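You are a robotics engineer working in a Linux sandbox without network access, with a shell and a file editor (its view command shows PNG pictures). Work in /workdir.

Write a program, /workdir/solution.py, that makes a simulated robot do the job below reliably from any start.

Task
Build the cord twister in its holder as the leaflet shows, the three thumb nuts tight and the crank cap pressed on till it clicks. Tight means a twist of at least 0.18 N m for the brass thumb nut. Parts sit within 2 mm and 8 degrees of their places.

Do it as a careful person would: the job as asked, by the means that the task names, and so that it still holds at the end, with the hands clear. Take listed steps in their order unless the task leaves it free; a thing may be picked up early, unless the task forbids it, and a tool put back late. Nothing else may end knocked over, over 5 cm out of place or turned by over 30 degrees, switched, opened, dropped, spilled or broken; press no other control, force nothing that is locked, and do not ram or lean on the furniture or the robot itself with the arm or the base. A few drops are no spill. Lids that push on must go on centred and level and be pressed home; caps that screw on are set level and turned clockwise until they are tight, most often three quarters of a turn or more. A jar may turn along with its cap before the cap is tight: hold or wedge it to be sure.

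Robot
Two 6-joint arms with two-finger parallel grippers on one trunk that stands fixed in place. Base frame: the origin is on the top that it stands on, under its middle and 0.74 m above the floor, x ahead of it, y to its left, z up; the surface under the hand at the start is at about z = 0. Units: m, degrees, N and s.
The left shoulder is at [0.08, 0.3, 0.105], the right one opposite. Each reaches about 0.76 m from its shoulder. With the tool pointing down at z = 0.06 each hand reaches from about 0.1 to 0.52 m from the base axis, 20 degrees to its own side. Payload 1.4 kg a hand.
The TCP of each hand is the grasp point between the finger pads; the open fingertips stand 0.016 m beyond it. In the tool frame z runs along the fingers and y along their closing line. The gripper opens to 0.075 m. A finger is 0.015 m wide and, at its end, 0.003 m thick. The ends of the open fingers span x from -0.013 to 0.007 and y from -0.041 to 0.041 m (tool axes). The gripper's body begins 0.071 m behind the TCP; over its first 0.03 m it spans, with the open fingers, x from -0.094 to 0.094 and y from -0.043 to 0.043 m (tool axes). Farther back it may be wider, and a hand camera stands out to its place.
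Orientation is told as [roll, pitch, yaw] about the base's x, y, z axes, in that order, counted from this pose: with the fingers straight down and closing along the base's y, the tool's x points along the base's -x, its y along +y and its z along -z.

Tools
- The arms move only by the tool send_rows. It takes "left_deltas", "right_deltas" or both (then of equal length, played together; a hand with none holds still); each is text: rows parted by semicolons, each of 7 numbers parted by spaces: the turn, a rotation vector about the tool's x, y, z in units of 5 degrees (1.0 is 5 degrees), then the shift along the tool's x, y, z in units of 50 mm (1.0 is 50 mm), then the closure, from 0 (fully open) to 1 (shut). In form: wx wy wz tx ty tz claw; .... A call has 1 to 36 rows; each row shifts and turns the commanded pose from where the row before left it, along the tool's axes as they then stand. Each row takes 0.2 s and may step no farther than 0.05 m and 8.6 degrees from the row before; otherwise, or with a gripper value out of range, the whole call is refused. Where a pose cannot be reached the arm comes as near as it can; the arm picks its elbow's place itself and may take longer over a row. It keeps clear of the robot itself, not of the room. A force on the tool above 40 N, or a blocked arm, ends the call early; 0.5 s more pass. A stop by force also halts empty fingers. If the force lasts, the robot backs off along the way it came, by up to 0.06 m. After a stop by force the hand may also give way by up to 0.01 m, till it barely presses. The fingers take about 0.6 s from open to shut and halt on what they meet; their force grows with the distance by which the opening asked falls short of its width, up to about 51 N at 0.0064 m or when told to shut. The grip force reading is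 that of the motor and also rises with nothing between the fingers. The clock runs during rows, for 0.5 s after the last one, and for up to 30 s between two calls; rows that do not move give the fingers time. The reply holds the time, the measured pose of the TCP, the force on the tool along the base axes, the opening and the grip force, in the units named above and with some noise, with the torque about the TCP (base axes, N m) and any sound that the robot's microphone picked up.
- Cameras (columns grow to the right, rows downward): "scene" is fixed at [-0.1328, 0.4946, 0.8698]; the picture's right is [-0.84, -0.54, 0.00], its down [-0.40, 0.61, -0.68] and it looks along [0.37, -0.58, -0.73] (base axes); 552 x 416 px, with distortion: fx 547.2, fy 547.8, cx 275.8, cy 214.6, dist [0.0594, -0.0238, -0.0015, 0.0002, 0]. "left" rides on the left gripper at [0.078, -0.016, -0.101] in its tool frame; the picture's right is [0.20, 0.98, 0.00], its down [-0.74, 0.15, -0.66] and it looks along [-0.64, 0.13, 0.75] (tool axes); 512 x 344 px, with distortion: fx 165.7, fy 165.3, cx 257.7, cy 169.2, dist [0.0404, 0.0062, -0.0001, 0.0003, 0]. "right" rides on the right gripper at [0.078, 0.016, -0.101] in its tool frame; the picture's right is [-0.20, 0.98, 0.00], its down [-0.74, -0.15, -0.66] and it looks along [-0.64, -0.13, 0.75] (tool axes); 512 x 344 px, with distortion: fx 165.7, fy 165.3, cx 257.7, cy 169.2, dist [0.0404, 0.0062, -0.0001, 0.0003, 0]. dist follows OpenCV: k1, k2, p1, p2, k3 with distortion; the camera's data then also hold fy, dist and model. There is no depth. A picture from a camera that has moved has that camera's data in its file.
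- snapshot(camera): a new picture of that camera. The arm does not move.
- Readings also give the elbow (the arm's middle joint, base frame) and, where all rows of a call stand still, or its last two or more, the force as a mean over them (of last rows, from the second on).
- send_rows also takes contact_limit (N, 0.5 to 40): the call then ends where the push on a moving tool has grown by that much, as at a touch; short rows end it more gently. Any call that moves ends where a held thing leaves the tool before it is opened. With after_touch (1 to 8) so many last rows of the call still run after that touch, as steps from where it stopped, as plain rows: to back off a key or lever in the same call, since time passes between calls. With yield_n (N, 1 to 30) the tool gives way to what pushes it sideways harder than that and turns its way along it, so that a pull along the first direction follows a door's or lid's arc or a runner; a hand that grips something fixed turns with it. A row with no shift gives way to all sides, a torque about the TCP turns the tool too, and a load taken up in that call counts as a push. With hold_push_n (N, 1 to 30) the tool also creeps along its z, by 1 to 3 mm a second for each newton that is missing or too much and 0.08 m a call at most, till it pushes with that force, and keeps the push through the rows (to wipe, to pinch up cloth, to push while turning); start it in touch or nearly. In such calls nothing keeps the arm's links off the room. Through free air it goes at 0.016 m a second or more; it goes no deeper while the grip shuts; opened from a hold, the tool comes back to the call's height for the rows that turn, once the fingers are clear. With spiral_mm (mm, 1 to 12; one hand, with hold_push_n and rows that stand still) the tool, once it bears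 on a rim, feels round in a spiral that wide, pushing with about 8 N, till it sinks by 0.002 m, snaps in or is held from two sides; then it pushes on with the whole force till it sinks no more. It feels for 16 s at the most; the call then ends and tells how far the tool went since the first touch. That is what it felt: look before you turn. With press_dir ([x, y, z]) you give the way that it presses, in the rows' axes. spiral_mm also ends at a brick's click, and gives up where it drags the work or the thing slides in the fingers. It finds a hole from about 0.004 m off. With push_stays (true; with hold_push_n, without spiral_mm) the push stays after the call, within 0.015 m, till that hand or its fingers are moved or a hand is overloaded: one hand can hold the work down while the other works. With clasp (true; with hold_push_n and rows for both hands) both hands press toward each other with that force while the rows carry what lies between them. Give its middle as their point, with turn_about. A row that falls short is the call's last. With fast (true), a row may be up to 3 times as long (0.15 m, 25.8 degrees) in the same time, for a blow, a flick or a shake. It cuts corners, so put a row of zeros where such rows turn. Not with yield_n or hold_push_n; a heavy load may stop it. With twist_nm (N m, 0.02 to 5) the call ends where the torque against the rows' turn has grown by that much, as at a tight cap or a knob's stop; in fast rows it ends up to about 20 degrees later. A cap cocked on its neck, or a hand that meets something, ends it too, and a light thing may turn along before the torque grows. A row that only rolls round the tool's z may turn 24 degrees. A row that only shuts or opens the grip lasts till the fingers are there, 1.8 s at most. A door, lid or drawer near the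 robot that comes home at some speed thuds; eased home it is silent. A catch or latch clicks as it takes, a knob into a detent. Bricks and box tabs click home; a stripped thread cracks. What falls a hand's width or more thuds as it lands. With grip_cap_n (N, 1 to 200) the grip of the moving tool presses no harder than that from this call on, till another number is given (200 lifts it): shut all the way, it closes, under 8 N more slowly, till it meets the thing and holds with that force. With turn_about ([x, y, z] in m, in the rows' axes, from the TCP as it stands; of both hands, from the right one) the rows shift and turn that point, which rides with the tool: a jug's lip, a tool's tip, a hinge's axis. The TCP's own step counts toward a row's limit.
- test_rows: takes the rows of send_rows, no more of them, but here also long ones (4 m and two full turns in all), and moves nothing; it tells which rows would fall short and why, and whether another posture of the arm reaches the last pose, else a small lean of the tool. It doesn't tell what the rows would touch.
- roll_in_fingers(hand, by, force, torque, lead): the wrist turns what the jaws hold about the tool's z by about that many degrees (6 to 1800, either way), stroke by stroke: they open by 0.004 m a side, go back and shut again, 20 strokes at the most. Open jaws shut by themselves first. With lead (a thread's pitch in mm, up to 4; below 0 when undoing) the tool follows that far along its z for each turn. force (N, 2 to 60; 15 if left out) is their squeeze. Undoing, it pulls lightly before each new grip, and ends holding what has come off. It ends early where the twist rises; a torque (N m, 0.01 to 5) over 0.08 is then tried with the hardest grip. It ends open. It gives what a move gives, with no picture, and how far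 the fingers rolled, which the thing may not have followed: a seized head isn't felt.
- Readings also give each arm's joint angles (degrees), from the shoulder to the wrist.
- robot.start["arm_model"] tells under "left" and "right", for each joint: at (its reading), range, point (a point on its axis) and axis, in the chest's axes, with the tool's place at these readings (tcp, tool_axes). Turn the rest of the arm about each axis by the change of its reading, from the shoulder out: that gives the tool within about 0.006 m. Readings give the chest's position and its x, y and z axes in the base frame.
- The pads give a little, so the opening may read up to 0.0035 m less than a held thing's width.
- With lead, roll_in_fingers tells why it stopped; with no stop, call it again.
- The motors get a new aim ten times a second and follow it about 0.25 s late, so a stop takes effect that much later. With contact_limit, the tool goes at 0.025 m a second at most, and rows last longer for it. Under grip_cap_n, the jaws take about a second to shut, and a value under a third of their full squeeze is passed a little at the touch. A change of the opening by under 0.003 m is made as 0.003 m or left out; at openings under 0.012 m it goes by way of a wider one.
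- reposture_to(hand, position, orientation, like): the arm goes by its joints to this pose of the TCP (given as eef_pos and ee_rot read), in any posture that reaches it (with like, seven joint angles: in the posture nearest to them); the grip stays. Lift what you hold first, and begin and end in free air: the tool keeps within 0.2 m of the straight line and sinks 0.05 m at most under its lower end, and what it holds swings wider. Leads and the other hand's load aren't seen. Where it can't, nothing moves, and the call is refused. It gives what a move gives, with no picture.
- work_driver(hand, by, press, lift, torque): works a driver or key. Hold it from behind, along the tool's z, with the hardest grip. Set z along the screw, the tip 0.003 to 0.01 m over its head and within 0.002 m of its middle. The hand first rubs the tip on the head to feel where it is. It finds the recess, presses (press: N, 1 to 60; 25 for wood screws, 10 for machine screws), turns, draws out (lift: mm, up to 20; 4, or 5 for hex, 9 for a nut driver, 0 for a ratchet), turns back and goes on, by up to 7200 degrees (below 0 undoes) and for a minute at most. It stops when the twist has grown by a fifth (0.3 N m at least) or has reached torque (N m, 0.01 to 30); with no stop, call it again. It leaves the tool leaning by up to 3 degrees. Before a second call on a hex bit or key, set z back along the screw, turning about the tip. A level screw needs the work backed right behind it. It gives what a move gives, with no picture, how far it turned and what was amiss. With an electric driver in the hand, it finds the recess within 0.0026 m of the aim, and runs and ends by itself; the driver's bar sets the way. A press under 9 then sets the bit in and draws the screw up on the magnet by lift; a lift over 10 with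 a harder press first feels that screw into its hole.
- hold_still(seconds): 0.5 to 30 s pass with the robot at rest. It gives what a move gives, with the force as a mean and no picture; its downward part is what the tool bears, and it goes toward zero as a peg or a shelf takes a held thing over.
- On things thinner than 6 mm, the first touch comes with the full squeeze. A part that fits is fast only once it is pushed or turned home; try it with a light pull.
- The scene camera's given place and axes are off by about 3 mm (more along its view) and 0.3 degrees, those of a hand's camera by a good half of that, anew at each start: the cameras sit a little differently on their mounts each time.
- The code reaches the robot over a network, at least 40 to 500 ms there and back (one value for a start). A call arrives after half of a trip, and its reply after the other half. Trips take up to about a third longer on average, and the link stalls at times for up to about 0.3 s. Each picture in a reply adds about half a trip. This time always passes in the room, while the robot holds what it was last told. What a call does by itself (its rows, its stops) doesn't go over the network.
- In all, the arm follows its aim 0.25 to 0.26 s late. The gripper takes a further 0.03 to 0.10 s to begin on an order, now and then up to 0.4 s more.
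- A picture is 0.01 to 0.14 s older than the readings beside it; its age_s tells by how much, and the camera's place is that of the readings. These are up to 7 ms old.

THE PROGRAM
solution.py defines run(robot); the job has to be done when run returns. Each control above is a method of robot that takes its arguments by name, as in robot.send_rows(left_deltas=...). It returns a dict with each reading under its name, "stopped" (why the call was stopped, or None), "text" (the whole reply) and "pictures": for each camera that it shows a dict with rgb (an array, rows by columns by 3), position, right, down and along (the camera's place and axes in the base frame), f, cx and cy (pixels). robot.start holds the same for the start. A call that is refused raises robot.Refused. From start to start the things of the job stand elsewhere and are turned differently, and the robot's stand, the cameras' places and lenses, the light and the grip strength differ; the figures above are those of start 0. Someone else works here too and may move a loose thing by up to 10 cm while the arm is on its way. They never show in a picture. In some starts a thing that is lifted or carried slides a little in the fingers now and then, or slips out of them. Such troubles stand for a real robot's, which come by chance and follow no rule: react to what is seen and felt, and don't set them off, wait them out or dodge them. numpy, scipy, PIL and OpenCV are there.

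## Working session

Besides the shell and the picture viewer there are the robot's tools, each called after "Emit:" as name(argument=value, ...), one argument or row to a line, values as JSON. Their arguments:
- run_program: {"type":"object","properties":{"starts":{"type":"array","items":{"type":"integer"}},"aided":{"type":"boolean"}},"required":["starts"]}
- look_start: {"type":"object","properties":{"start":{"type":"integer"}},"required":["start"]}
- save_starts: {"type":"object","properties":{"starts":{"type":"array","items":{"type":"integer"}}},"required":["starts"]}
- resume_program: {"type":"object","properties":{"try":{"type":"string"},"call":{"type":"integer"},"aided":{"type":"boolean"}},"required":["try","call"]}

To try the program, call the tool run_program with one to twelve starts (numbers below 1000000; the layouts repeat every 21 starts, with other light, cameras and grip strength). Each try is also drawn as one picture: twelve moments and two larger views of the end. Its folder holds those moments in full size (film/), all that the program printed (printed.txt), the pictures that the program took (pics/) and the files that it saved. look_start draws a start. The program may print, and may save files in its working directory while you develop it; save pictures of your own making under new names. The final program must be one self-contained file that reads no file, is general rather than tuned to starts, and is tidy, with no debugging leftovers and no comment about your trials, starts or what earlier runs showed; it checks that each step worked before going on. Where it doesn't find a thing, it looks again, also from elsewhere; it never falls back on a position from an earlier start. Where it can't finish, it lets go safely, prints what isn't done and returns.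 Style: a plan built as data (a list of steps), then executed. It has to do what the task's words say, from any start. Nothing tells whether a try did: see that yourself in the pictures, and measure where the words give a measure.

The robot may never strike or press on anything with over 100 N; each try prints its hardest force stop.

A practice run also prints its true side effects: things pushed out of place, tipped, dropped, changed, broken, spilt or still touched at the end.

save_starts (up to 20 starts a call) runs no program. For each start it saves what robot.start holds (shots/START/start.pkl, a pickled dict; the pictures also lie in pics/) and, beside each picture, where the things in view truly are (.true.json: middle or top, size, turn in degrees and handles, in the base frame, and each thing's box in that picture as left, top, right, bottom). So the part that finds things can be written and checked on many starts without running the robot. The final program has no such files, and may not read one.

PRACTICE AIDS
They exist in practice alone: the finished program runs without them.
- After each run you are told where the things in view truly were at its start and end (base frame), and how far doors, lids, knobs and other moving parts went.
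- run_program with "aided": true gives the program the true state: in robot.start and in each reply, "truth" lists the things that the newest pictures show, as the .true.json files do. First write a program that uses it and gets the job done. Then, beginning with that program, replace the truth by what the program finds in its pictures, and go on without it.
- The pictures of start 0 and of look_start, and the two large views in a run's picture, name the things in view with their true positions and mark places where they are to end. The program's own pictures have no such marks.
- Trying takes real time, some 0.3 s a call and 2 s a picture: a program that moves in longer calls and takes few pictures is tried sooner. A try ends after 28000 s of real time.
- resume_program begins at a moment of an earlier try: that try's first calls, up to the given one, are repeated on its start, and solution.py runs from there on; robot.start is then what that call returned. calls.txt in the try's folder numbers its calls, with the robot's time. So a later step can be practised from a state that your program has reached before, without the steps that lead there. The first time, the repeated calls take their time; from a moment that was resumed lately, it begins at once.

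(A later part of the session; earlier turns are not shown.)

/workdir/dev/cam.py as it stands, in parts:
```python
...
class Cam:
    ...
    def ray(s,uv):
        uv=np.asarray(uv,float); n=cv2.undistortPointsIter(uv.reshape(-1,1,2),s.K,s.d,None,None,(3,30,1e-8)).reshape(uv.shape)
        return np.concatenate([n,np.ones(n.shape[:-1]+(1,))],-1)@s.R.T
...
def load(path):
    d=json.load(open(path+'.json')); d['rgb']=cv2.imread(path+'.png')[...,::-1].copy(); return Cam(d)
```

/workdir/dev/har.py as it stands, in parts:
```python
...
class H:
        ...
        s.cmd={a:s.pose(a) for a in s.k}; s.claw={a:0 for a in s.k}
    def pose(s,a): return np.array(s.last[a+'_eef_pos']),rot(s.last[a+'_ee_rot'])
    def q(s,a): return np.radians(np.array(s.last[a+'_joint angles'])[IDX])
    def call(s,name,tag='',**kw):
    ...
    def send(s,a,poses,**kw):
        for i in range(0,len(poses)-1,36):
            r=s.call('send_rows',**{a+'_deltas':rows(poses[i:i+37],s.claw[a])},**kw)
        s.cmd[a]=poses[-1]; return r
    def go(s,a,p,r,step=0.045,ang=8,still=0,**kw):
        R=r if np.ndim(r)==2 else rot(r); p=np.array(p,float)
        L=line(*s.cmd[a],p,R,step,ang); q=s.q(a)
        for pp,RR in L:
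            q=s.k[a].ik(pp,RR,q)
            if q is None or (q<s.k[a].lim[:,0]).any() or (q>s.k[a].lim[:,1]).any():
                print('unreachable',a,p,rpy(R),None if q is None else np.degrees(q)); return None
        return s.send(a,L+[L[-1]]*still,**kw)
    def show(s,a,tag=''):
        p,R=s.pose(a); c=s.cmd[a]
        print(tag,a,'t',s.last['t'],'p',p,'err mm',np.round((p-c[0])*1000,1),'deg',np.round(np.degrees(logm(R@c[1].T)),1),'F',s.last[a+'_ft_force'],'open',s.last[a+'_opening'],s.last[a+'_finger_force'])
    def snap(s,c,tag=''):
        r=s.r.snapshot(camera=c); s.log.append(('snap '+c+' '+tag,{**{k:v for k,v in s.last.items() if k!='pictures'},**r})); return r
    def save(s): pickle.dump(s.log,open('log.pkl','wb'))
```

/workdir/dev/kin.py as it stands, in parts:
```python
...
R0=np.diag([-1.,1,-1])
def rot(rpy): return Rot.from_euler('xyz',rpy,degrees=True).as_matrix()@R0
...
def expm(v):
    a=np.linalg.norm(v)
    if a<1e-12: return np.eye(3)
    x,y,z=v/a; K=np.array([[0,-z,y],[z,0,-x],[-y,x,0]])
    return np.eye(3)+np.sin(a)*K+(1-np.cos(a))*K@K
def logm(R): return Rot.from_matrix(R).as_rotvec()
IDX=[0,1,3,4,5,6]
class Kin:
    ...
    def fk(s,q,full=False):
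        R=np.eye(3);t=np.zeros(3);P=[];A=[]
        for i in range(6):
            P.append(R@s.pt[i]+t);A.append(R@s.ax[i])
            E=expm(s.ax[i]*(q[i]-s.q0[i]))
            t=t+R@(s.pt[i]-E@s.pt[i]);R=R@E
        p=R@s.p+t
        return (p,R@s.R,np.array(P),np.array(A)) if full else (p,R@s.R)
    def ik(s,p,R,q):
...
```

View /workdir/tmp/a.png

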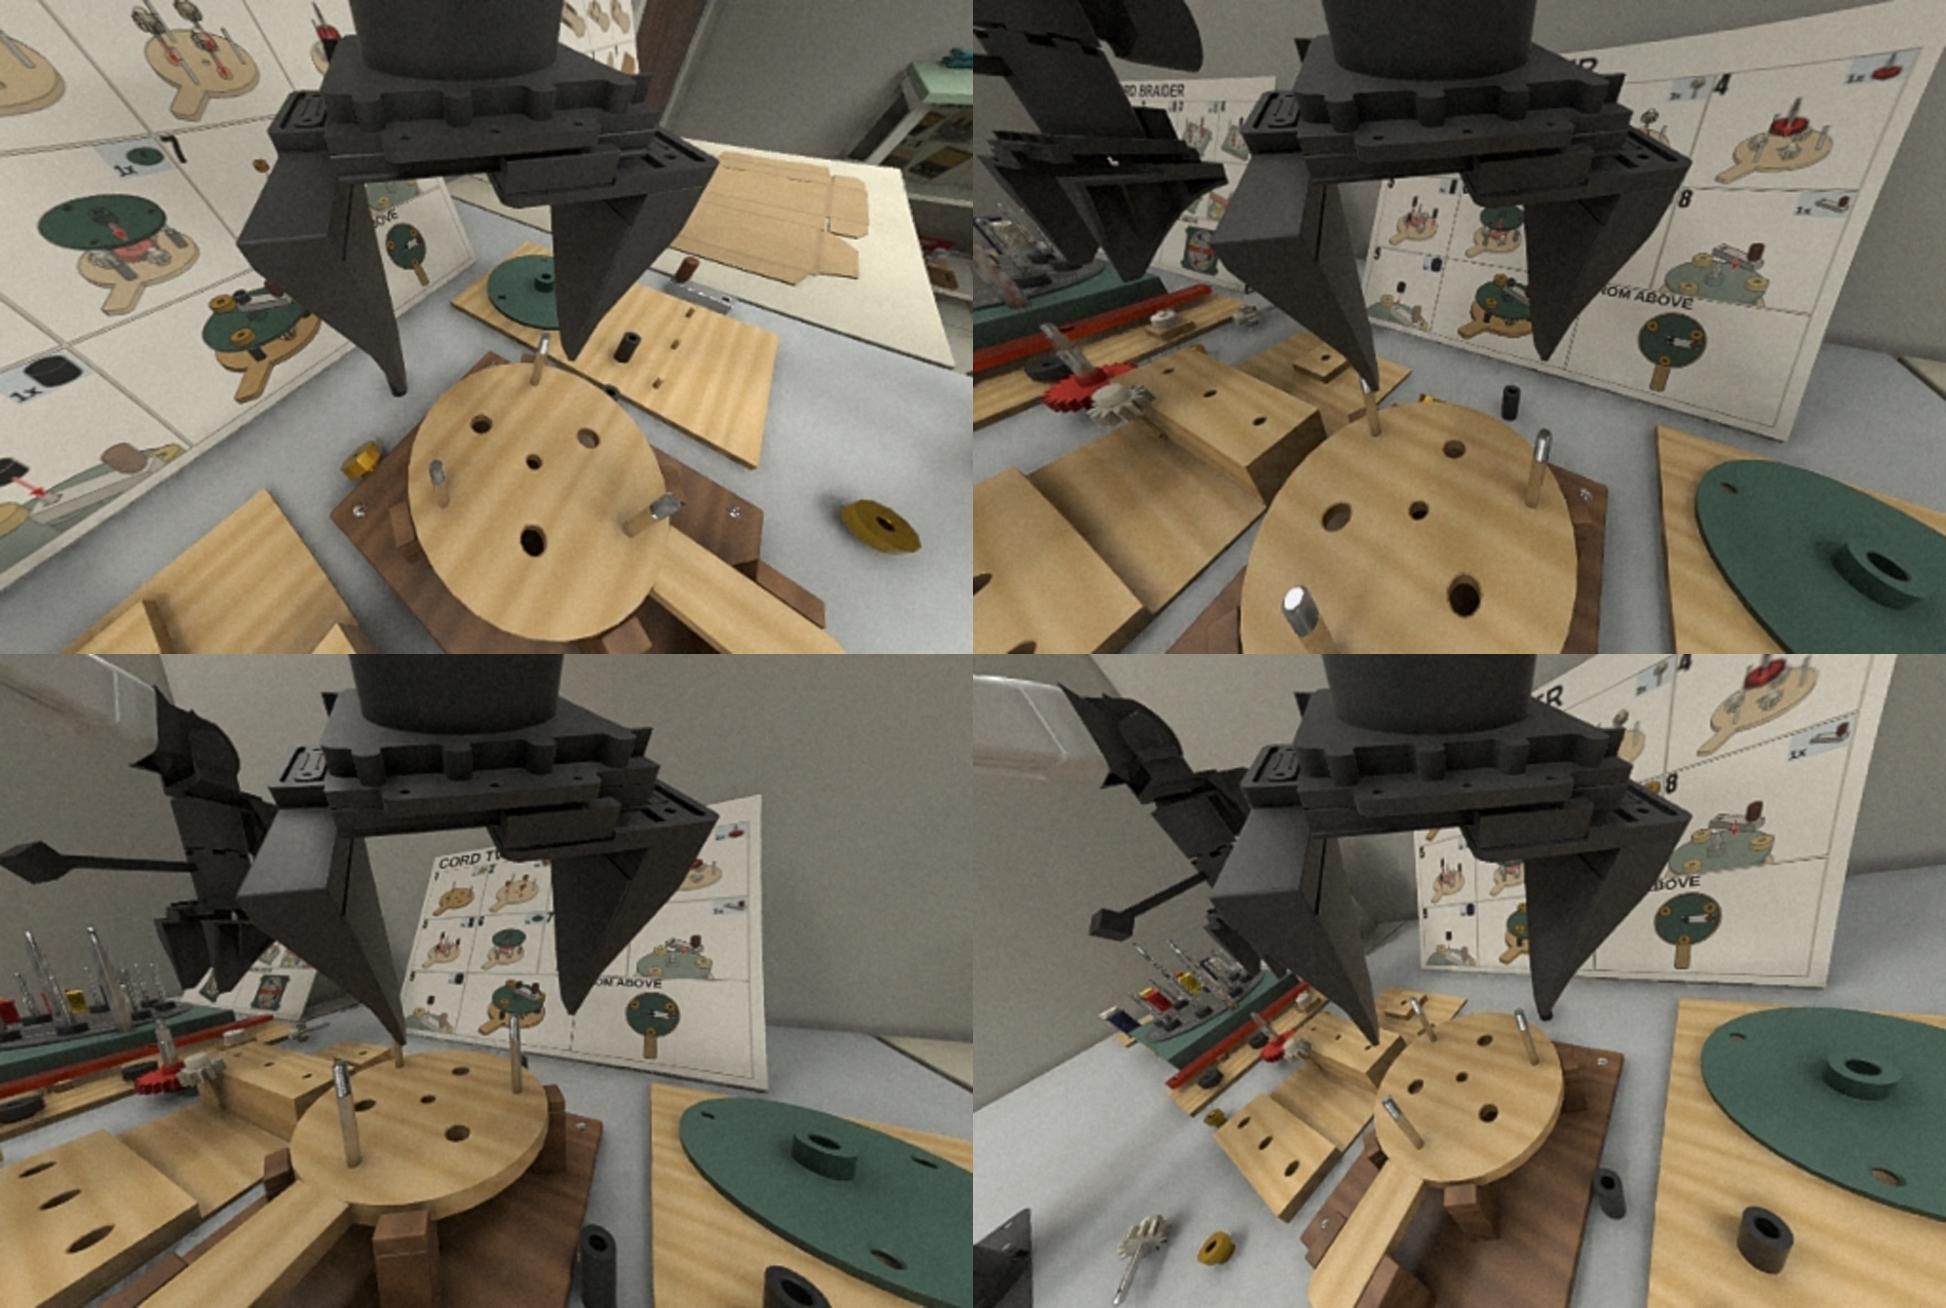

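```bash
cd /workdir && cat >> dev/har.py <<'E'

def hand_points(p,R):
    P=np.array([[0,.04,.016],[0,-.04,.016],[-.094,.043,-.07],[-.094,-.043,-.07],[.01,.043,-.07],[.01,-.043,-.07],[.09,.03,-.09],[.09,-.03,-.09],[-.044,0,-.2],[0,0,.016]])
    return P@R.T+p
def crude_ok(k,q,a,hy,zmin=0.06):
    if (q<k.lim[:,0]+0.03).any() or (q>k.lim[:,1]-0.03).any(): return False
    p,R=k.fk(q); P=hand_points(p,R)
    if (P[:,2]<zmin).any() or (P[:,0]>0.5+0.4*P[:,2]).any() or (P[:,0]<0.09).any(): return False
    if ((np.hypot(P[:,0]-0.348,P[:,1]-hy)<0.13)&(P[:,2]<0.125)).any(): return False
    if ((P[:,1]>0.36)&(P[:,2]<0.2)).any(): return False
    if ((P[:,1]>0.0)&(P[:,0]>0.24)&(P[:,2]<0.1)).any(): return False
    for b in(0.3,-0.3):
        if (np.hypot(P[:,0]-0.06,P[:,1]-b)<0.1).any(): return False
    if (P[:,1]*(1 if a=='right' else -1)>0.2).any(): return False
    return True
def jpath(k,q0,q1):
    n=1
    while True:
        Q=[q0+(q1-q0)*i/n for i in range(n+1)]; L=[k.fk(q) for q in Q]
        if all(np.linalg.norm(a[0]-b[0])<0.048 and np.degrees(np.linalg.norm(logm(a[1].T@b[1])))<8.4 for a,b in zip(L,L[1:])): return Q,L
        n+=1
def jgo(h,a,q1,**kw):
    k=h.k[a]; q0=k.ik(*h.cmd[a],h.q(a)); Q,L=jpath(k,q0,q1); L[0]=h.cmd[a]
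    return h.send(a,L,**kw)
def tool(az,tilt,roll=0): return expm(np.radians([0,0,az]))@expm(np.radians([roll,0,0]))@expm(np.radians([0,-tilt,0]))@R0
E
cat > solution.py <<'E'
import sys,os; sys.path.insert(0,'/workdir/dev')
from har import *
def run(robot):
    h=H(robot); t0=time.time(); so=sys.stdout; sys.stdout=open('out.txt','w')
    rng=np.random.default_rng(1); hy=-0.055
    home={a:h.q(a) for a in h.k}
    for a in('right','left'):
        k=h.k[a]; sg=1 if a=='left' else -1; q=h.q(a); n=0
        jgo(h,a,np.radians([0,20,75,70,90,0])); q=np.radians([0,20,75,70,90,0])
        while n<36:
            near=n%2==0 or n<10
            p=np.array([0.348,hy,0.14])+rng.uniform(-1,1,3)*[0.05,0.05,0.02] if near else np.array([rng.uniform(0.12,0.5),sg*rng.uniform(-0.15,0.45),rng.uniform(0.08,0.15)])
            az=np.degrees(np.arctan2(p[1]-sg*0.3,p[0]-0.06))
            R=tool(az+rng.uniform(-100,100),rng.uniform(-15,45),rng.uniform(-20,20))
            q1=k.ik(p,R,home[a])
            if q1 is None or not crude_ok(k,q1,a,hy): continue
            if np.abs(q1-q).max()>1.6 or not all(crude_ok(k,q+(q1-q)*u,a,hy) for u in np.linspace(0,1,12)): continue
            jgo(h,a,q1); q=q1; n+=1; h.show(a); h.snap(a)
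        jgo(h,a,np.radians([0,10,75,60,90,0]))
    h.snap('scene')
    jgo(h,'left',h.k['left'].ik(np.array([0.22,0.08,0.14]),tool(0,0),home['left']))
    for yaw,cl in[(0,0),(0,1),(-90,1),(-90,0)]:
        h.claw['left']=cl
        h.go('left',[0.22,0.08,0.14],tool(yaw,0),still=3)
        if yaw==0 and cl==0: jgo(h,'right',h.k['right'].ik(np.array([0.22,-0.08,0.2]),tool(80,50),home['right']))
        h.snap('right','gripper');h.snap('left','gripper')
    h.snap('scene')
    h.save(); sys.stdout=so
    print('real',time.time()-t0)
E
```

```text
(no output)
```

Emit:
run_program(
  starts=[2,5,8,23,26,29],
  aided=true,
)

```text
start 2: the program ran to its end; ended at 188 s after 164 calls; force stops 0; side effects: none; picture: runs/005_start2/film.png
truly, at the start (base frame, m): brass bush middle [0.32, 0.146, 0.012], turned -113.0 degrees; pinion spindle middle [0.448, 0.11, 0.018], turned 29.0 degrees; spacer middle [0.476, -0.025, 0.014], turned -23.0 degrees; brass bush middle [0.199, 0.054, 0.008], turned -68.0 degrees; pinion spindle middle [0.152, 0.237, 0.014], turned -67.0 degrees; spacer middle [0.313, -0.284, 0.022], turned 8.0 degrees; brass bush middle [0.099, 0.155, 0.008], turned 28.0 degrees; pinion spindle middle [0.187, 0.14, 0.01], turned -103.0 degrees; spacer middle [0.176, -0.072, 0.014], turned -165.0 degrees; drive gear middle [0.506, 0.25, 0.04], turned -95.0 degrees; gear cover middle [0.443, -0.25, 0.018], turned -90.0 degrees; twister crank middle [0.504, -0.114, 0.02], turned 99.0 degrees; brass thumb nut middle [0.121, -0.048, 0.007], turned -10.0 degrees; brass thumb nut middle [0.172, -0.198, 0.007], turned -43.0 degrees; brass thumb nut middle [0.307, -0.161, 0.009], turned 93.0 degrees; crank cap middle [0.329, -0.235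, 0.015], turned 168.0 degrees
truly, at the end (base frame, m): brass bush middle [0.32, 0.146, 0.012], turned -113.0 degrees; pinion spindle middle [0.448, 0.11, 0.018], turned 29.0 degrees; spacer middle [0.476, -0.025, 0.014], turned -23.0 degrees; brass bush middle [0.199, 0.054, 0.008], turned -68.0 degrees; pinion spindle middle [0.152, 0.237, 0.014], turned -67.0 degrees; brass bush middle [0.099, 0.155, 0.008], turned 28.0 degrees; pinion spindle middle [0.187, 0.14, 0.01], turned -103.0 degrees; spacer middle [0.176, -0.072, 0.014], turned -165.0 degrees; drive gear middle [0.506, 0.25, 0.04], turned -95.0 degrees; gear cover middle [0.443, -0.25, 0.018], turned -90.0 degrees; twister crank middle [0.504, -0.114, 0.02], turned 99.0 degrees; brass thumb nut middle [0.121, -0.048, 0.007], turned -10.0 degrees; brass thumb nut middle [0.172, -0.198, 0.007], turned -43.0 degrees; brass thumb nut middle [0.307, -0.161, 0.009], turned 93.0 degrees; twister paddle middle [0.317, -0.055, 0.078], turned -90.0 degrees; spindle board middle [0.374, 0.13, 0.022], turned -89.0 degrees
real 255.6722288131714

start 5: the program ran to its end; ended at 230 s after 164 calls; force stops 0; side effects: none; picture: runs/005_start5/film.png
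truly, at the start (base frame, m): brass bush middle [0.136, 0.114, 0.008], turned -114.0 degrees; pinion spindle middle [0.467, 0.247, 0.014], turned 178.0 degrees; spacer middle [0.153, -0.314, 0.014], turned -176.0 degrees; brass bush middle [0.495, -0.033, 0.008], turned 91.0 degrees; pinion spindle middle [0.434, 0.103, 0.018], turned -94.0 degrees; spacer middle [0.405, 0.024, 0.024], turned 46.0 degrees; brass bush middle [0.082, 0.012, 0.008], turned 56.0 degrees; pinion spindle middle [0.128, -0.044, 0.01], turned -73.0 degrees; spacer middle [0.298, -0.18, 0.022], turned -21.0 degrees; drive gear middle [0.486, 0.045, 0.04], turned -13.0 degrees; gear cover middle [0.443, -0.25, 0.018], turned -90.0 degrees; twister crank middle [0.183, -0.258, 0.02], turned -130.0 degrees; brass thumb nut middle [0.399, -0.147, 0.012], turned 9.0 degrees; brass thumb nut middle [0.08, -0.123, 0.007], turned -158.0 degrees; brass thumb nut middle [0.178, -0.136, 0.007], turned -157.0 degrees; braiding die middle [0.424, 0.326, 0.02], turned -90.0 degrees
truly, at the end (base frame, m): brass bush middle [0.136, 0.114, 0.008], turned -114.0 degrees; pinion spindle middle [0.467, 0.247, 0.014], turned 178.0 degrees; spacer middle [0.153, -0.314, 0.014], turned -176.0 degrees; brass bush middle [0.495, -0.033, 0.008], turned 91.0 degrees; pinion spindle middle [0.434, 0.103, 0.018], turned -94.0 degrees; spacer middle [0.405, 0.024, 0.024], turned 46.0 degrees; brass bush middle [0.082, 0.012, 0.008], turned 56.0 degrees; pinion spindle middle [0.128, -0.044, 0.01], turned -73.0 degrees; spacer middle [0.298, -0.18, 0.022], turned -21.0 degrees; drive gear middle [0.486, 0.045, 0.04], turned -13.0 degrees; gear cover middle [0.443, -0.25, 0.018], turned -90.0 degrees; twister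 crank middle [0.183, -0.258, 0.02], turned -130.0 degrees; brass thumb nut middle [0.08, -0.123, 0.007], turned -158.0 degrees; brass thumb nut middle [0.178, -0.136, 0.007], turned -157.0 degrees; twister paddle middle [0.317, -0.055, 0.078], turned -90.0 degrees; spindle board middle [0.36, 0.14, 0.022], turned -90.0 degrees
real 297.70211362838745

start 8: the program ran to its end; ended at 213 s after 164 calls; force stops 0; side effects: none; picture: runs/005_start8/film.png
truly, at the start (base frame, m): brass bush middle [0.407, 0.252, 0.008], turned 14.0 degrees; pinion spindle middle [0.155, 0.151, 0.014], turned 149.0 degrees; spacer middle [0.331, -0.15, 0.014], turned -72.0 degrees; brass bush middle [0.189, 0.089, 0.008], turned 177.0 degrees; pinion spindle middle [0.331, 0.163, 0.035], turned -175.0 degrees; spacer middle [0.476, -0.061, 0.014], turned -27.0 degrees; brass bush middle [0.241, 0.246, 0.008], turned -103.0 degrees; pinion spindle middle [0.492, 0.273, 0.014], turned -100.0 degrees; spacer middle [0.337, -0.208, 0.022], turned -92.0 degrees; drive gear middle [0.341, 0.255, 0.04], turned -82.0 degrees; gear cover middle [0.443, -0.25, 0.018], turned -90.0 degrees; twister crank middle [0.302, -0.356, 0.02], turned -6.0 degrees; brass thumb nut middle [0.158, 0.011, 0.007], turned -156.0 degrees; brass thumb nut middle [0.172, -0.173, 0.007], turned 77.0 degrees; brass thumb nut middle [0.446, -0.003, 0.011], turned 22.0 degrees; braiding die middle [0.424, 0.326, 0.02], turned -90.0 degrees
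truly, at the end (base frame, m): brass bush middle [0.407, 0.252, 0.008], turned 14.0 degrees; pinion spindle middle [0.155, 0.151, 0.014], turned 149.0 degrees; brass bush middle [0.189, 0.089, 0.008], turned 177.0 degrees; pinion spindle middle [0.331, 0.163, 0.035], turned -175.0 degrees; spacer middle [0.476, -0.061, 0.014], turned -27.0 degrees; brass bush middle [0.241, 0.246, 0.008], turned -103.0 degrees; pinion spindle middle [0.492, 0.273, 0.014], turned -100.0 degrees; spacer middle [0.337, -0.208, 0.022], turned -92.0 degrees; drive gear middle [0.341, 0.255, 0.04], turned -82.0 degrees; gear cover middle [0.443, -0.25, 0.018], turned -90.0 degrees; twister crank middle [0.302, -0.356, 0.02], turned -6.0 degrees; brass thumb nut middle [0.158, 0.011, 0.007], turned -156.0 degrees; brass thumb nut middle [0.172, -0.173, 0.007], turned 77.0 degrees; brass thumb nut middle [0.446, -0.003, 0.011], turned 22.0 degrees; twister paddle middle [0.317, -0.055, 0.078], turned -90.0 degrees; spindle board middle [0.359, 0.13, 0.022], turned -92.0 degrees
real 289.86612129211426

start 23: the program ran to its end; ended at 222 s after 164 calls; force stops 0; side effects: none; picture: runs/005_start23/film.png
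truly, at the start (base frame, m): brass bush middle [0.32, 0.146, 0.012], turned -113.0 degrees; pinion spindle middle [0.448, 0.11, 0.018], turned 29.0 degrees; spacer middle [0.476, -0.025, 0.014], turned -23.0 degrees; brass bush middle [0.199, 0.054, 0.008], turned -68.0 degrees; pinion spindle middle [0.152, 0.237, 0.014], turned -67.0 degrees; spacer middle [0.313, -0.284, 0.022], turned 8.0 degrees; brass bush middle [0.099, 0.155, 0.008], turned 28.0 degrees; pinion spindle middle [0.187, 0.14, 0.01], turned -103.0 degrees; spacer middle [0.176, -0.072, 0.014], turned -165.0 degrees; drive gear middle [0.506, 0.25, 0.04], turned -95.0 degrees; gear cover middle [0.443, -0.25, 0.018], turned -90.0 degrees; twister crank middle [0.504, -0.114, 0.02], turned 99.0 degrees; brass thumb nut middle [0.121, -0.048, 0.007], turned -10.0 degrees; brass thumb nut middle [0.172, -0.198, 0.007], turned -43.0 degrees; brass thumb nut middle [0.307, -0.161, 0.009], turned 93.0 degrees; crank cap middle [0.329, -0.235, 0.015], turned 168.0 degrees
truly, at the end (base frame, m): brass bush middle [0.32, 0.146, 0.012], turned -113.0 degrees; pinion spindle middle [0.448, 0.11, 0.018], turned 29.0 degrees; spacer middle [0.476, -0.025, 0.014], turned -23.0 degrees; brass bush middle [0.199, 0.054, 0.008], turned -68.0 degrees; pinion spindle middle [0.152, 0.237, 0.014], turned -67.0 degrees; spacer middle [0.313, -0.284, 0.022], turned 8.0 degrees; brass bush middle [0.099, 0.155, 0.008], turned 28.0 degrees; pinion spindle middle [0.187, 0.14, 0.01], turned -103.0 degrees; spacer middle [0.176, -0.072, 0.014], turned -165.0 degrees; drive gear middle [0.506, 0.25, 0.04], turned -95.0 degrees; gear cover middle [0.443, -0.25, 0.018], turned -90.0 degrees; twister crank middle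 [0.504, -0.114, 0.02], turned 99.0 degrees; brass thumb nut middle [0.121, -0.048, 0.007], turned -10.0 degrees; brass thumb nut middle [0.172, -0.198, 0.007], turned -43.0 degrees; brass thumb nut middle [0.307, -0.161, 0.009], turned 93.0 degrees; crank cap middle [0.329, -0.235, 0.015], turned 168.0 degrees
real 292.33127212524414

start 26: the program ran to its end; ended at 260 s after 164 calls; force stops 0; side effects: none; picture: runs/005_start26/film.png
truly, at the start (base frame, m): brass bush middle [0.136, 0.114, 0.008], turned -114.0 degrees; pinion spindle middle [0.467, 0.247, 0.014], turned 178.0 degrees; spacer middle [0.153, -0.314, 0.014], turned -176.0 degrees; brass bush middle [0.495, -0.033, 0.008], turned 91.0 degrees; pinion spindle middle [0.434, 0.103, 0.018], turned -94.0 degrees; spacer middle [0.405, 0.024, 0.024], turned 46.0 degrees; brass bush middle [0.082, 0.012, 0.008], turned 56.0 degrees; pinion spindle middle [0.128, -0.044, 0.01], turned -73.0 degrees; spacer middle [0.298, -0.18, 0.022], turned -21.0 degrees; drive gear middle [0.486, 0.045, 0.04], turned -13.0 degrees; gear cover middle [0.443, -0.25, 0.018], turned -90.0 degrees; twister crank middle [0.183, -0.258, 0.02], turned -130.0 degrees; brass thumb nut middle [0.399, -0.147, 0.012], turned 9.0 degrees; brass thumb nut middle [0.08, -0.123, 0.007], turned -158.0 degrees; brass thumb nut middle [0.178, -0.136, 0.007], turned -157.0 degrees; braiding die middle [0.424, 0.326, 0.02], turned -90.0 degrees
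truly, at the end (base frame, m): brass bush middle [0.136, 0.114, 0.008], turned -114.0 degrees; pinion spindle middle [0.467, 0.247, 0.014], turned 178.0 degrees; spacer middle [0.153, -0.314, 0.014], turned -176.0 degrees; brass bush middle [0.495, -0.033, 0.008], turned 91.0 degrees; pinion spindle middle [0.434, 0.103, 0.018], turned -94.0 degrees; spacer middle [0.405, 0.024, 0.024], turned 46.0 degrees; brass bush middle [0.082, 0.012, 0.008], turned 56.0 degrees; pinion spindle middle [0.128, -0.044, 0.01], turned -73.0 degrees; spacer middle [0.298, -0.18, 0.022], turned -21.0 degrees; drive gear middle [0.486, 0.045, 0.04], turned -13.0 degrees; gear cover middle [0.443, -0.25, 0.018], turned -90.0 degrees; twister crank middle [0.183, -0.258, 0.02], turned -130.0 degrees; brass thumb nut middle [0.08, -0.123, 0.007], turned -158.0 degrees; brass thumb nut middle [0.178, -0.136, 0.007], turned -157.0 degrees; twister paddle middle [0.317, -0.055, 0.078], turned -90.0 degrees; spindle board middle [0.36, 0.14, 0.022], turned -90.0 degrees
real 337.55448389053345

start 29: the program ran to its end; ended at 201 s after 164 calls; force stops 0; side effects: none; picture: runs/005_start29/film.png
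truly, at the start (base frame, m): brass bush middle [0.407, 0.252, 0.008], turned 14.0 degrees; pinion spindle middle [0.155, 0.151, 0.014], turned 149.0 degrees; spacer middle [0.331, -0.15, 0.014], turned -72.0 degrees; brass bush middle [0.189, 0.089, 0.008], turned 177.0 degrees; pinion spindle middle [0.331, 0.163, 0.035], turned -175.0 degrees; spacer middle [0.476, -0.061, 0.014], turned -27.0 degrees; brass bush middle [0.241, 0.246, 0.008], turned -103.0 degrees; pinion spindle middle [0.492, 0.273, 0.014], turned -100.0 degrees; spacer middle [0.337, -0.208, 0.022], turned -92.0 degrees; drive gear middle [0.341, 0.255, 0.04], turned -82.0 degrees; gear cover middle [0.443, -0.25, 0.018], turned -90.0 degrees; twister crank middle [0.302, -0.356, 0.02], turned -6.0 degrees; brass thumb nut middle [0.158, 0.011, 0.007], turned -156.0 degrees; brass thumb nut middle [0.172, -0.173, 0.007], turned 77.0 degrees; brass thumb nut middle [0.446, -0.003, 0.011], turned 22.0 degrees; braiding die middle [0.424, 0.326, 0.02], turned -90.0 degrees
truly, at the end (base frame, m): brass bush middle [0.407, 0.252, 0.008], turned 14.0 degrees; pinion spindle middle [0.155, 0.151, 0.014], turned 149.0 degrees; brass bush middle [0.189, 0.089, 0.008], turned 177.0 degrees; pinion spindle middle [0.331, 0.163, 0.035], turned -175.0 degrees; spacer middle [0.476, -0.061, 0.014], turned -27.0 degrees; brass bush middle [0.241, 0.246, 0.008], turned -103.0 degrees; pinion spindle middle [0.492, 0.273, 0.014], turned -100.0 degrees; spacer middle [0.337, -0.208, 0.022], turned -92.0 degrees; drive gear middle [0.341, 0.255, 0.04], turned -82.0 degrees; gear cover middle [0.443, -0.25, 0.018], turned -90.0 degrees; twister crank middle [0.302, -0.356, 0.02], turned -6.0 degrees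; brass thumb nut middle [0.158, 0.011, 0.007], turned -156.0 degrees; brass thumb nut middle [0.172, -0.173, 0.007], turned 77.0 degrees; brass thumb nut middle [0.446, -0.003, 0.011], turned 22.0 degrees; twister paddle middle [0.317, -0.055, 0.078], turned -90.0 degrees; spindle board middle [0.359, 0.13, 0.022], turned -92.0 degrees
real 277.18481373786926
```

```bash
cd /workdir; grep -h '!' runs/005_start*/out.txt | cut -c1-200| sort | uniq -c | sort -rn | head; python3 -c "
import cv2,numpy as np,pickle
L=pickle.load(open('runs/005_start8/log.pkl','rb'))
g=[r for t,r in L if t=='snap right gripper']
ims=[cv2.resize(r['pictures']['right']['rgb'][::-1,::-1,::-1][60:,100:420],None,fx=2.5,fy=2.5,interpolation=cv2.INTER_CUBIC) for r in g]
ims=[(255*(i/255.)**0.6).astype(np.uint8) for i in ims]
cv2.imwrite('tmp/a.png',np.vstack([np.hstack(ims[k:k+2]) for k in (0,2)]))
"
```

```text
(no output)
```

View /workdir/tmp/a.png

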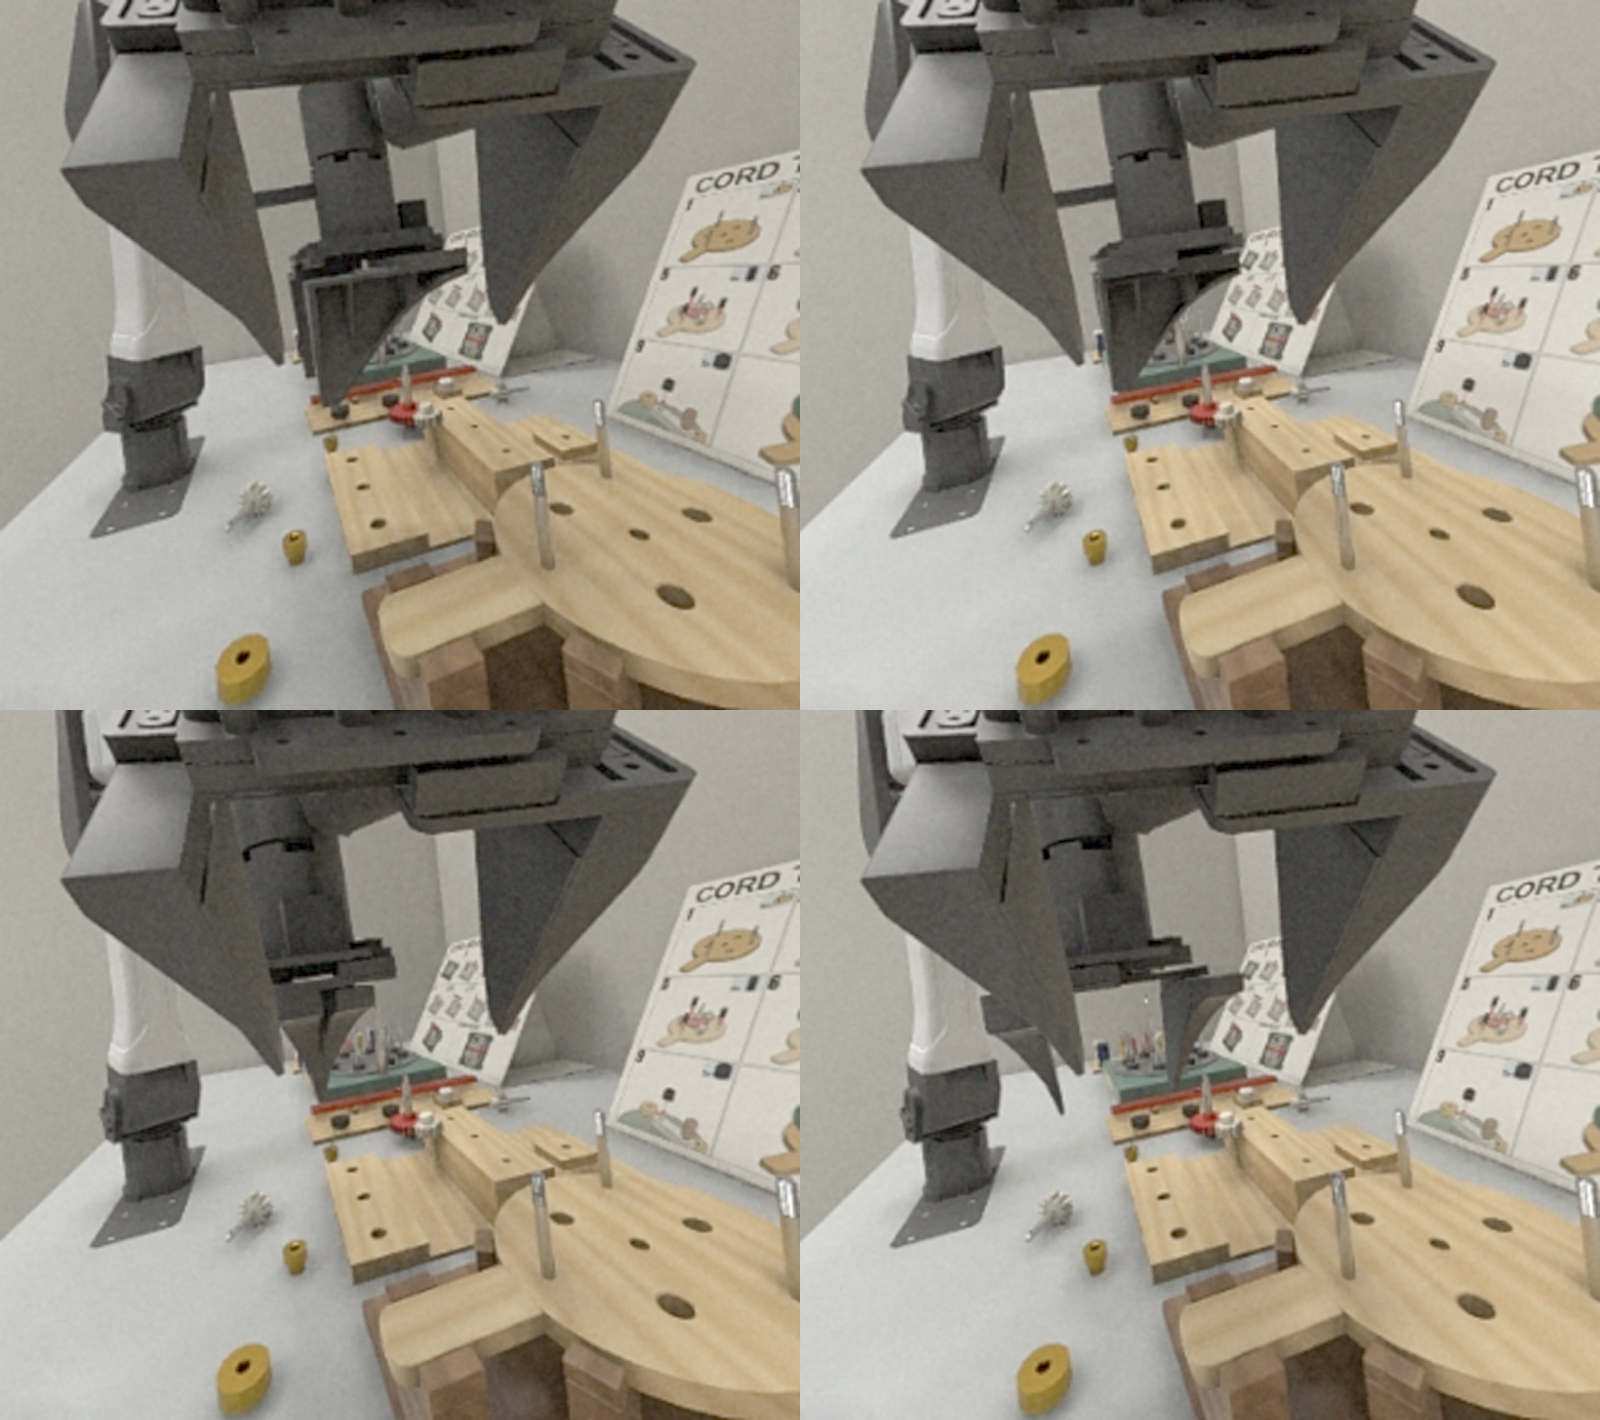

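```bash
cd /workdir; cat > dev/ba.py <<'E'
import sys,pickle,time;sys.path.insert(0,'/workdir/dev')
from kin import *
from cam import *
import scipy.sparse as sp, scipy.sparse.linalg as spl
np.set_printoptions(precision=3,suppress=True,linewidth=200)
def views(run):
    L=pickle.load(open(run+'/log.pkl','rb')); V=[]; prev={}
    for t,r in L:
        if t.startswith('snap') and 'gripper' not in t:
            a=t.split()[1]; c=Cam(r['pictures'][a]); c.a=a; c.r=r
            if a!='scene':
                c.q=np.radians(np.array(r[a+'_joint angles'])[IDX]); c.tp=np.array(r[a+'_eef_pos']); c.tR=rot(r[a+'_ee_rot'])
            V.append(c)
    return L[0][1],V
def main(run):
    s,V=views(run)
    V=[v for v in V if v.a!='scene']+[[v for v in V if v.a=='scene'][0]]
    mask={}
    for a in('left','right'):
        st=np.array([v.rgb.mean(2) for v in V if v.a==a]); m=(np.percentile(st,15,axis=0)<75)&(np.percentile(st,70,axis=0)<125)
        m[:130]=0
        mask[a]=(1-cv2.dilate(m.astype(np.uint8),np.ones((13,13),np.uint8)))
    sift=cv2.SIFT_create(1200,contrastThreshold=0.015,enable_precise_upscale=True)
    for v in V:
        kp,d=sift.detectAndCompute(cv2.cvtColor(v.rgb,cv2.COLOR_RGB2GRAY),mask.get(v.a))
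        v.uv=np.array([k.pt for k in kp]); v.sz=np.array([k.size for k in kp]); d/=d.sum(1,keepdims=True); v.des=np.sqrt(d)
        r=v.ray(v.uv); v.w=r/np.linalg.norm(r,axis=1)[:,None]; v.n=(r@v.R)[:,:2]
    par={}
    def find(x):
        while par.setdefault(x,x)!=x: x=par[x]
        return x
    npair=0
    for i,a in enumerate(V):
        for j in range(i):
            b=V[j]; S=a.des@b.des.T; o=np.argpartition(-S,1,axis=1)[:,:2]; ii=np.arange(len(S))
            d1=2-2*S[ii,o[:,0]];d2=2-2*S[ii,o[:,1]]
            ok=(d1<0.6*d2)&(S.argmax(0)[o[:,0]]==ii)&(a.sz<12); I=ii[ok];J=o[ok,0]
            t=b.p-a.p; n=np.cross(t,a.w[I]); n/=np.linalg.norm(n,axis=1)[:,None]; ok=np.abs((n*b.w[J]).sum(1))<0.2; I=I[ok];J=J[ok]
            if len(I)<14: continue
            E,m=cv2.findEssentialMat(a.n[I],b.n[J],np.eye(3),cv2.RANSAC,0.999,0.006)
            if m is None or m.sum()<12: continue
            npair+=1
            for x,y in zip(I[m[:,0]>0],J[m[:,0]>0]): par[find((i,x))]=find((j,y))
    T={}
    for x in list(par): T.setdefault(find(x),[]).append(x)
    ci=[];pi=[];nn=[];X=[];sz=[]
    for t in T.values():
        if len(t)<3 or len(set(i for i,_ in t))<len(t): continue
        A=np.zeros((3,3));b=np.zeros(3)
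        for i,x in t: M=np.eye(3)-np.outer(V[i].w[x],V[i].w[x]); A+=M;b+=M@V[i].p
        if np.linalg.eigvalsh(A)[0]/len(t)<0.004: continue
        P=np.linalg.solve(A,b)
        if min((P-V[i].p)@V[i].w[x]/np.linalg.norm(P-V[i].p) for i,x in t)<np.cos(0.2) or min((P-V[i].p)@V[i].R[:,2] for i,x in t)<0.03: continue
        for i,x in t: ci.append(i);pi.append(len(X));nn.append(V[i].n[x]);sz.append(V[i].sz[x])
        X.append(P)
    ci=np.array(ci);pi=np.array(pi);nn=np.array(nn);X=np.array(X); N=len(V)
    print(npair,len(X),len(ci),np.bincount(ci,minlength=N))
    P=np.array([v.p for v in V]);R=np.array([v.R for v in V]);f=np.array([v.K[0,0] for v in V])[ci];P0=P.copy();R0_=R.copy()
    for it in range(40):
        d=X[pi]-P[ci]; c=np.einsum('nij,ni->nj',R[ci],d); e=(nn-c[:,:2]/c[:,2:])*f[:,None]
        sc=max(0.5,8*0.8**it); w=1/np.sqrt(1+(e**2).sum(1)/sc**2)/0.4
        D=np.zeros((len(c),2,3));D[:,0,0]=D[:,1,1]=1/c[:,2];D[:,:,2]=-c[:,:2]/c[:,2:]**2
        JX=np.einsum('nab,nib->nai',D,R[ci])*(f*w)[:,None,None]; JR=np.cross(JX,d[:,None,:])
        val=np.concatenate([-JX,JR,JX],2); col=np.concatenate([ci[:,None]*6+np.arange(6),6*N+pi[:,None]*3+np.arange(3)],1)
        J=sp.csr_matrix((val.ravel(),(np.repeat(np.arange(2*len(c)),9),np.repeat(col[:,None],2,1).ravel())),shape=(2*len(c),6*N+3*len(X)))
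        pw=np.r_[np.tile([1/0.02]*3+[1/0.2]*3,N-1),[1/0.003]*3,[1/0.003]*3,np.full(3*len(X),3.)]**2
        pe=np.r_[np.hstack([P0-P,Rot.from_matrix(R0_@R.transpose(0,2,1)).as_rotvec()]).ravel(),np.zeros(3*len(X))]
        Hs=(J.T@J+sp.diags(pw)).tocsr();g=J.T@(e*w[:,None]).ravel()+pw*pe
        A=Hs[:6*N,:6*N].toarray();B=Hs[:6*N,6*N:];C=Hs[6*N:,6*N:].tobsr((3,3));Ci=sp.bsr_matrix((np.linalg.inv(C.data),C.indices,C.indptr))
        S=A-(B@Ci@B.T).toarray(); dc=np.linalg.solve(S,g[:6*N]-B@(Ci@g[6*N:])); dX=Ci@(g[6*N:]-B.T@dc); dc=dc.reshape(N,6)
        P+=dc[:,:3];R=Rot.from_rotvec(dc[:,3:]).as_matrix()@R;X+=dX.reshape(-1,3)
    print('med',np.median(np.linalg.norm(e,axis=1)))
    pickle.dump(dict(P=P,R=R,X=X,S=S,cnt=np.bincount(ci,minlength=N)),open(run+'/ba.pkl','wb'))
    return V,P,R
if __name__=='__main__':
    for run in sys.argv[1:]:
        V,P,R=main(run)
        if len(sys.argv)==2:
          for v,p,r in list(zip(V,P,R))[::3]:
            if v.a=='scene': continue
            dR=r@v.R.T; tp=p+dR@(v.tp-v.p)
            print(v.a,np.round(np.degrees(v.q)),'dTCP',np.round((tp-v.tp)*1000,1),'dR',np.round(np.degrees(logm(dR)),1),'tool',np.round(np.degrees(v.tR.T@logm(dR)),1))
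E
time python3 dev/ba.py runs/005_start8
```

```text
918 1305 6539 [ 86  21  80 135 138  63 120 128 133 200 189  55 133  53 133  60 108  34 150  44 108   5 214  71 141  73  23  49 120   8  88   3 176  26  45  32 120 120 145 132 106 136 168 115  72  85  62  96  62
  48 160  94  52  37  81   4 142  46 114  49  92  37 154  27  50  48 168  30  64  71 129  40 138]
med 0.2705891525445958
right [32. 19. 76. 70. 78. -4.] dTCP [-1.1 -4.5 -0.7] dR [-3.7 -0.1  3. ] tool [ 2.1  2.7 -3.3]
right [ 44.  34.  54.  84. 100.  27.] dTCP [ 0.1 -4.   0.7] dR [-4.1  0.3  3.3] tool [ 3.1  1.2 -4.1]
right [ 42.  -7. 110.  46.  99.  22.] dTCP [ 0.  -5.7 -5.4] dR [-4.7 -0.2  2.5] tool [ 2.5  1.5 -4.4]
right [39. 15. 83. 59. 97. 46.] dTCP [-1.1 -2.2 -3.6] dR [-4.4  0.2  2.7] tool [ 3.1  0.4 -4.1]
right [ 41.  25.  68.  74. 103.  28.] dTCP [-1.3 -1.9 -0.2] dR [-4.2  0.5  3.2] tool [ 2.9  1.  -4.4]
right [  5. -26. 123.  54.  90.  21.] dTCP [-3.   4.7 -4.8] dR [-3.2  1.7  2.6] tool [ 2.   1.4 -3.8]
right [34. 11. 87. 65. 97. 70.] dTCP [-1.2  1.1 -1.9] dR [-4.1  0.4  3.1] tool [ 2.7 -1.2 -4.2]
right [-20.  18.  80.  61.  78.  30.] dTCP [ 1.  10.3 -4.9] dR [-1.9  1.9  2.7] tool [ 2.   0.9 -3.1]
right [33.  1. 98. 62. 88. 31.] dTCP [-1.5 -2.7 -2.2] dR [-3.9  0.1  3. ] tool [ 2.9  1.  -3.8]
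right [ 33.  26.  67.  80.  86. -72.] dTCP [ 3.5 -4.6  1.5] dR [-3.4  0.3  3.6] tool [-1.7  2.9 -3.8]
right [ 46.  18.  76.  72.  88. -24.] dTCP [ 2.9 -8.6  0.6] dR [-4.1 -0.4  3.2] tool [ 0.9  3.5 -3.7]
right [ 29.  -7. 106.  72.  83.  -5.] dTCP [-0.4 -3.9  0.5] dR [-3.3  0.3  3.3] tool [ 2.   2.5 -3.5]
left [ 42.   7.  97.  44.  63. -34.] dTCP [4.8 0.3 0.6] dR [-0.  -1.4  1.2] tool [-1.9 -0.2  0. ]
left [ 59.   5.  99.  42. 121.  49.] dTCP [0.7 0.9 0.8] dR [-0.5 -2.   0.9] tool [-0.1 -2.1 -0.7]
left [ 56.  15.  84.  53. 109.  49.] dTCP [1.6 0.3 0. ] dR [-0.3 -1.9  0.9] tool [-0.2 -2.  -0.6]
left [ 49.  21.  79.  55.  68. -39.] dTCP [ 4.7 -0.6 -1.1] dR [ 0.  -1.6  1.1] tool [-1.9  0.1 -0. ]
left [ 52.  19.  77.  67.  80. -93.] dTCP [ 2.5 -1.4  0.2] dR [-0.4 -1.4  1. ] tool [-1.2  1.2 -0.5]
left [ 69.  -6. 108.  52. 108.  -2.] dTCP [ 3.1 -0.5 -1.7] dR [-0.8 -2.1  0.7] tool [-1.8 -1.3 -0.3]
left [ 53.  22.  71.  74.  74. -70.] dTCP [ 3.6 -2.1 -0.6] dR [-0.1 -1.6  1. ] tool [-1.6  0.9 -0.4]
left [ 48.   6.  94.  76. 102. -39.] dTCP [ 2.6 -3.8  2. ] dR [-0.4 -2.   0.6] tool [-1.9 -0.4 -0.9]
left [ 51.  32.  59.  81.  79. -55.] dTCP [ 3.1 -3.2 -0.8] dR [-0.1 -1.9  0.8] tool [-2.   0.5 -0.3]
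left [  9.  -6. 108.  74.  98. -18.] dTCP [3.6 3.2 6.9] dR [-0.4 -1.7  0.5] tool [-0.4 -1.6 -0.7]
left [ 50.  32.  57.  73.  86. -25.] dTCP [ 2.4 -2.7  0.1] dR [-0.2 -1.8  0.8] tool [-1.8 -0.6 -0.3]
left [ 13.  -9. 115.  37.  87. -24.] dTCP [2.2 0.8 5.4] dR [-0.5 -1.8  0.8] tool [-1.2 -1.5 -0.6]
real	0m22.841s
user	0m40.828s
sys	0m0.728s
```

```bash
cd /workdir; python3 dev/ba.py runs/005_start{2,5,23,26,29} | grep med; cat > dev/fitm.py <<'E'
import sys;sys.path.insert(0,'/workdir/dev')
from ba import *
from scipy.optimize import least_squares
def grav(k,q):
    p,R,P,A=k.fk(q,True)
    com=[None,(P[1]+P[2])/2,(P[2]+P[3])/2,P[4],P[5],p+R@[-0.035,0,-0.11]]; m=[0,1.5,1.0,0.47,0.4,0.7]
    return np.array([sum(m[j]*A[i]@np.cross(com[j]-P[i],[0,0,-9.81]) for j in range(max(i,1),6)) for i in range(6)])
def fit(run,a,use,show=False):
    s,V=views(run); V=[v for v in V if v.a!='scene']; B=pickle.load(open(run+'/ba.pkl','rb')); k=Kin(s,a)
    I=[i for i,v in enumerate(V) if v.a==a and B['cnt'][i]>40]
    D=[]
    for i in I:
        v=V[i]; q=k.ik(v.tp,v.tR,v.q); q=v.q if 0 else q
        dq=np.sign(v.q-V[i-1].q)*(V[i-1].a==a)
        D.append((q,grav(k,q),v.tR.T@(v.p-v.tp),v.tR.T@v.R,B['P'][i],B['R'][i],dq))
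    def res(x):
        x=x*use; o=[]
        for q,g,cp,cR,P,R,dq in D:
            p,Rt=k.fk(q+np.radians(x[:6]+x[6:12]*g+x[24:30]*dq+x[31:37]*(q-k.q0)))
            p=p+Rt@(cp+x[12:15]/1000); Rt=Rt@expm(np.radians(x[15:18]))@cR
            E=expm(np.radians(x[21:24])); c=np.array([0.06,0.3 if a=='left' else -0.3,0]); p=c+E@(p-c)*(1+x[30]/100)+x[18:21]/1000; Rt=E@Rt
            o.append(np.r_[(P-p)*1000,np.degrees(logm(R@Rt.T))*3])
        return np.array(o)
    r=least_squares(lambda x:np.r_[res(x).ravel(),x*0.03],np.zeros(37),loss='soft_l1',f_scale=0.5)
    e=res(r.x);x=r.x*use
    print(run[-7:],a,len(I),'rms',np.round(np.median(np.abs(e),0)*1.48/[1,1,1,3,3,3],2))
    if show:
        for n,sl in dict(off=(0,6),comp=(6,12),tool=(12,18),base=(18,24),back=(24,30),scale=(30,31),gain=(31,37)).items():
            if use[sl[0]:sl[1]].any(): print('     ',n,np.round(x[sl[0]:sl[1]],2))
if __name__=='__main__':
  for run in ['runs/005_start8','runs/005_start29']:
   for a in('right','left'):
    u=np.zeros(37);u[:6]=1;u[12:24]=1;u[30]=1;fit(run,a,u)
    u[6:12]=1;fit(run,a,u)
    u[24:30]=1;fit(run,a,u,True)
    u[31:]=1;fit(run,a,u)
E
python3 dev/fitm.py
```

```text
med 0.26506480699738527
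med 0.2900458640768103
med 0.25470627025331205
med 0.26292318329568143
med 0.2759715800289882
_start8 right 28 rms [0.46 0.53 0.62 0.13 0.17 0.12]
_start8 right 28 rms [0.53 0.55 0.44 0.09 0.11 0.14]
_start8 right 28 rms [0.51 0.48 0.35 0.09 0.11 0.13]
      off [ 0.31 -0.04  0.55  2.6   1.69  3.88]
      comp [-0.    0.03 -0.08  0.76  1.76 -1.18]
      tool [  5.64 -12.06  -3.4   -0.21  -0.02  -6.84]
      base [17.39  6.25 -4.43 -0.16 -1.22  0.36]
      back [-0.06  0.    0.01  0.06 -0.08 -0.05]
      scale [-0.34]
_start8 right 28 rms [0.39 0.5  0.37 0.08 0.09 0.14]
_start8 left 30 rms [0.71 0.43 0.35 0.12 0.12 0.14]
_start8 left 30 rms [0.67 0.44 0.55 0.08 0.09 0.14]
_start8 left 30 rms [0.26 0.31 0.47 0.06 0.08 0.05]
      off [ 0.02  0.8   0.04 -2.01  0.25 -4.33]
      comp [-0.    0.04  0.15 -0.04  0.72  0.03]
      tool [-1.3  -9.42 -0.6  -0.2  -0.28 -5.19]
      base [ 3.87  0.21  3.77 -0.04 -1.69 -0.01]
      back [-0.11 -0.01  0.01 -0.01 -0.03 -0.  ]
      scale [-0.74]
_start8 left 30 rms [0.37 0.28 0.4  0.07 0.09 0.06]
start29 right 30 rms [0.4  0.65 0.31 0.08 0.15 0.12]
start29 right 30 rms [0.45 0.53 0.23 0.06 0.05 0.11]
start29 right 30 rms [0.33 0.44 0.24 0.07 0.05 0.08]
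      off [ 0.23  0.05 -0.02  2.85  1.78 -2.64]
      comp [ 0.    0.04 -0.01  0.35  1.36  3.16]
      tool [ 0.74 -2.67  0.67  0.07 -0.41 -0.43]
      base [10.25  5.64 -1.94 -0.22 -0.49  0.22]
      back [-0.09 -0.03 -0.01 -0.02 -0.04 -0.09]
      scale [0.66]
start29 right 30 rms [0.27 0.33 0.25 0.06 0.05 0.08]
start29 left 34 rms [0.57 0.59 0.37 0.12 0.09 0.15]
start29 left 34 rms [0.51 0.48 0.53 0.06 0.07 0.14]
start29 left 34 rms [0.37 0.29 0.47 0.05 0.07 0.06]
      off [ 0.08  0.73  0.15 -1.32  0.19  0.75]
      comp [0.   0.03 0.01 0.18 0.88 1.27]
      tool [-0.91  0.03  1.62 -0.05 -0.15 -0.17]
      base [-5.18  5.69  0.73 -0.21 -1.08 -0.07]
      back [-0.11 -0.02 -0.02 -0.01 -0.03 -0.04]
      scale [0.67]
start29 left 34 rms [0.36 0.27 0.4  0.05 0.06 0.07]
```

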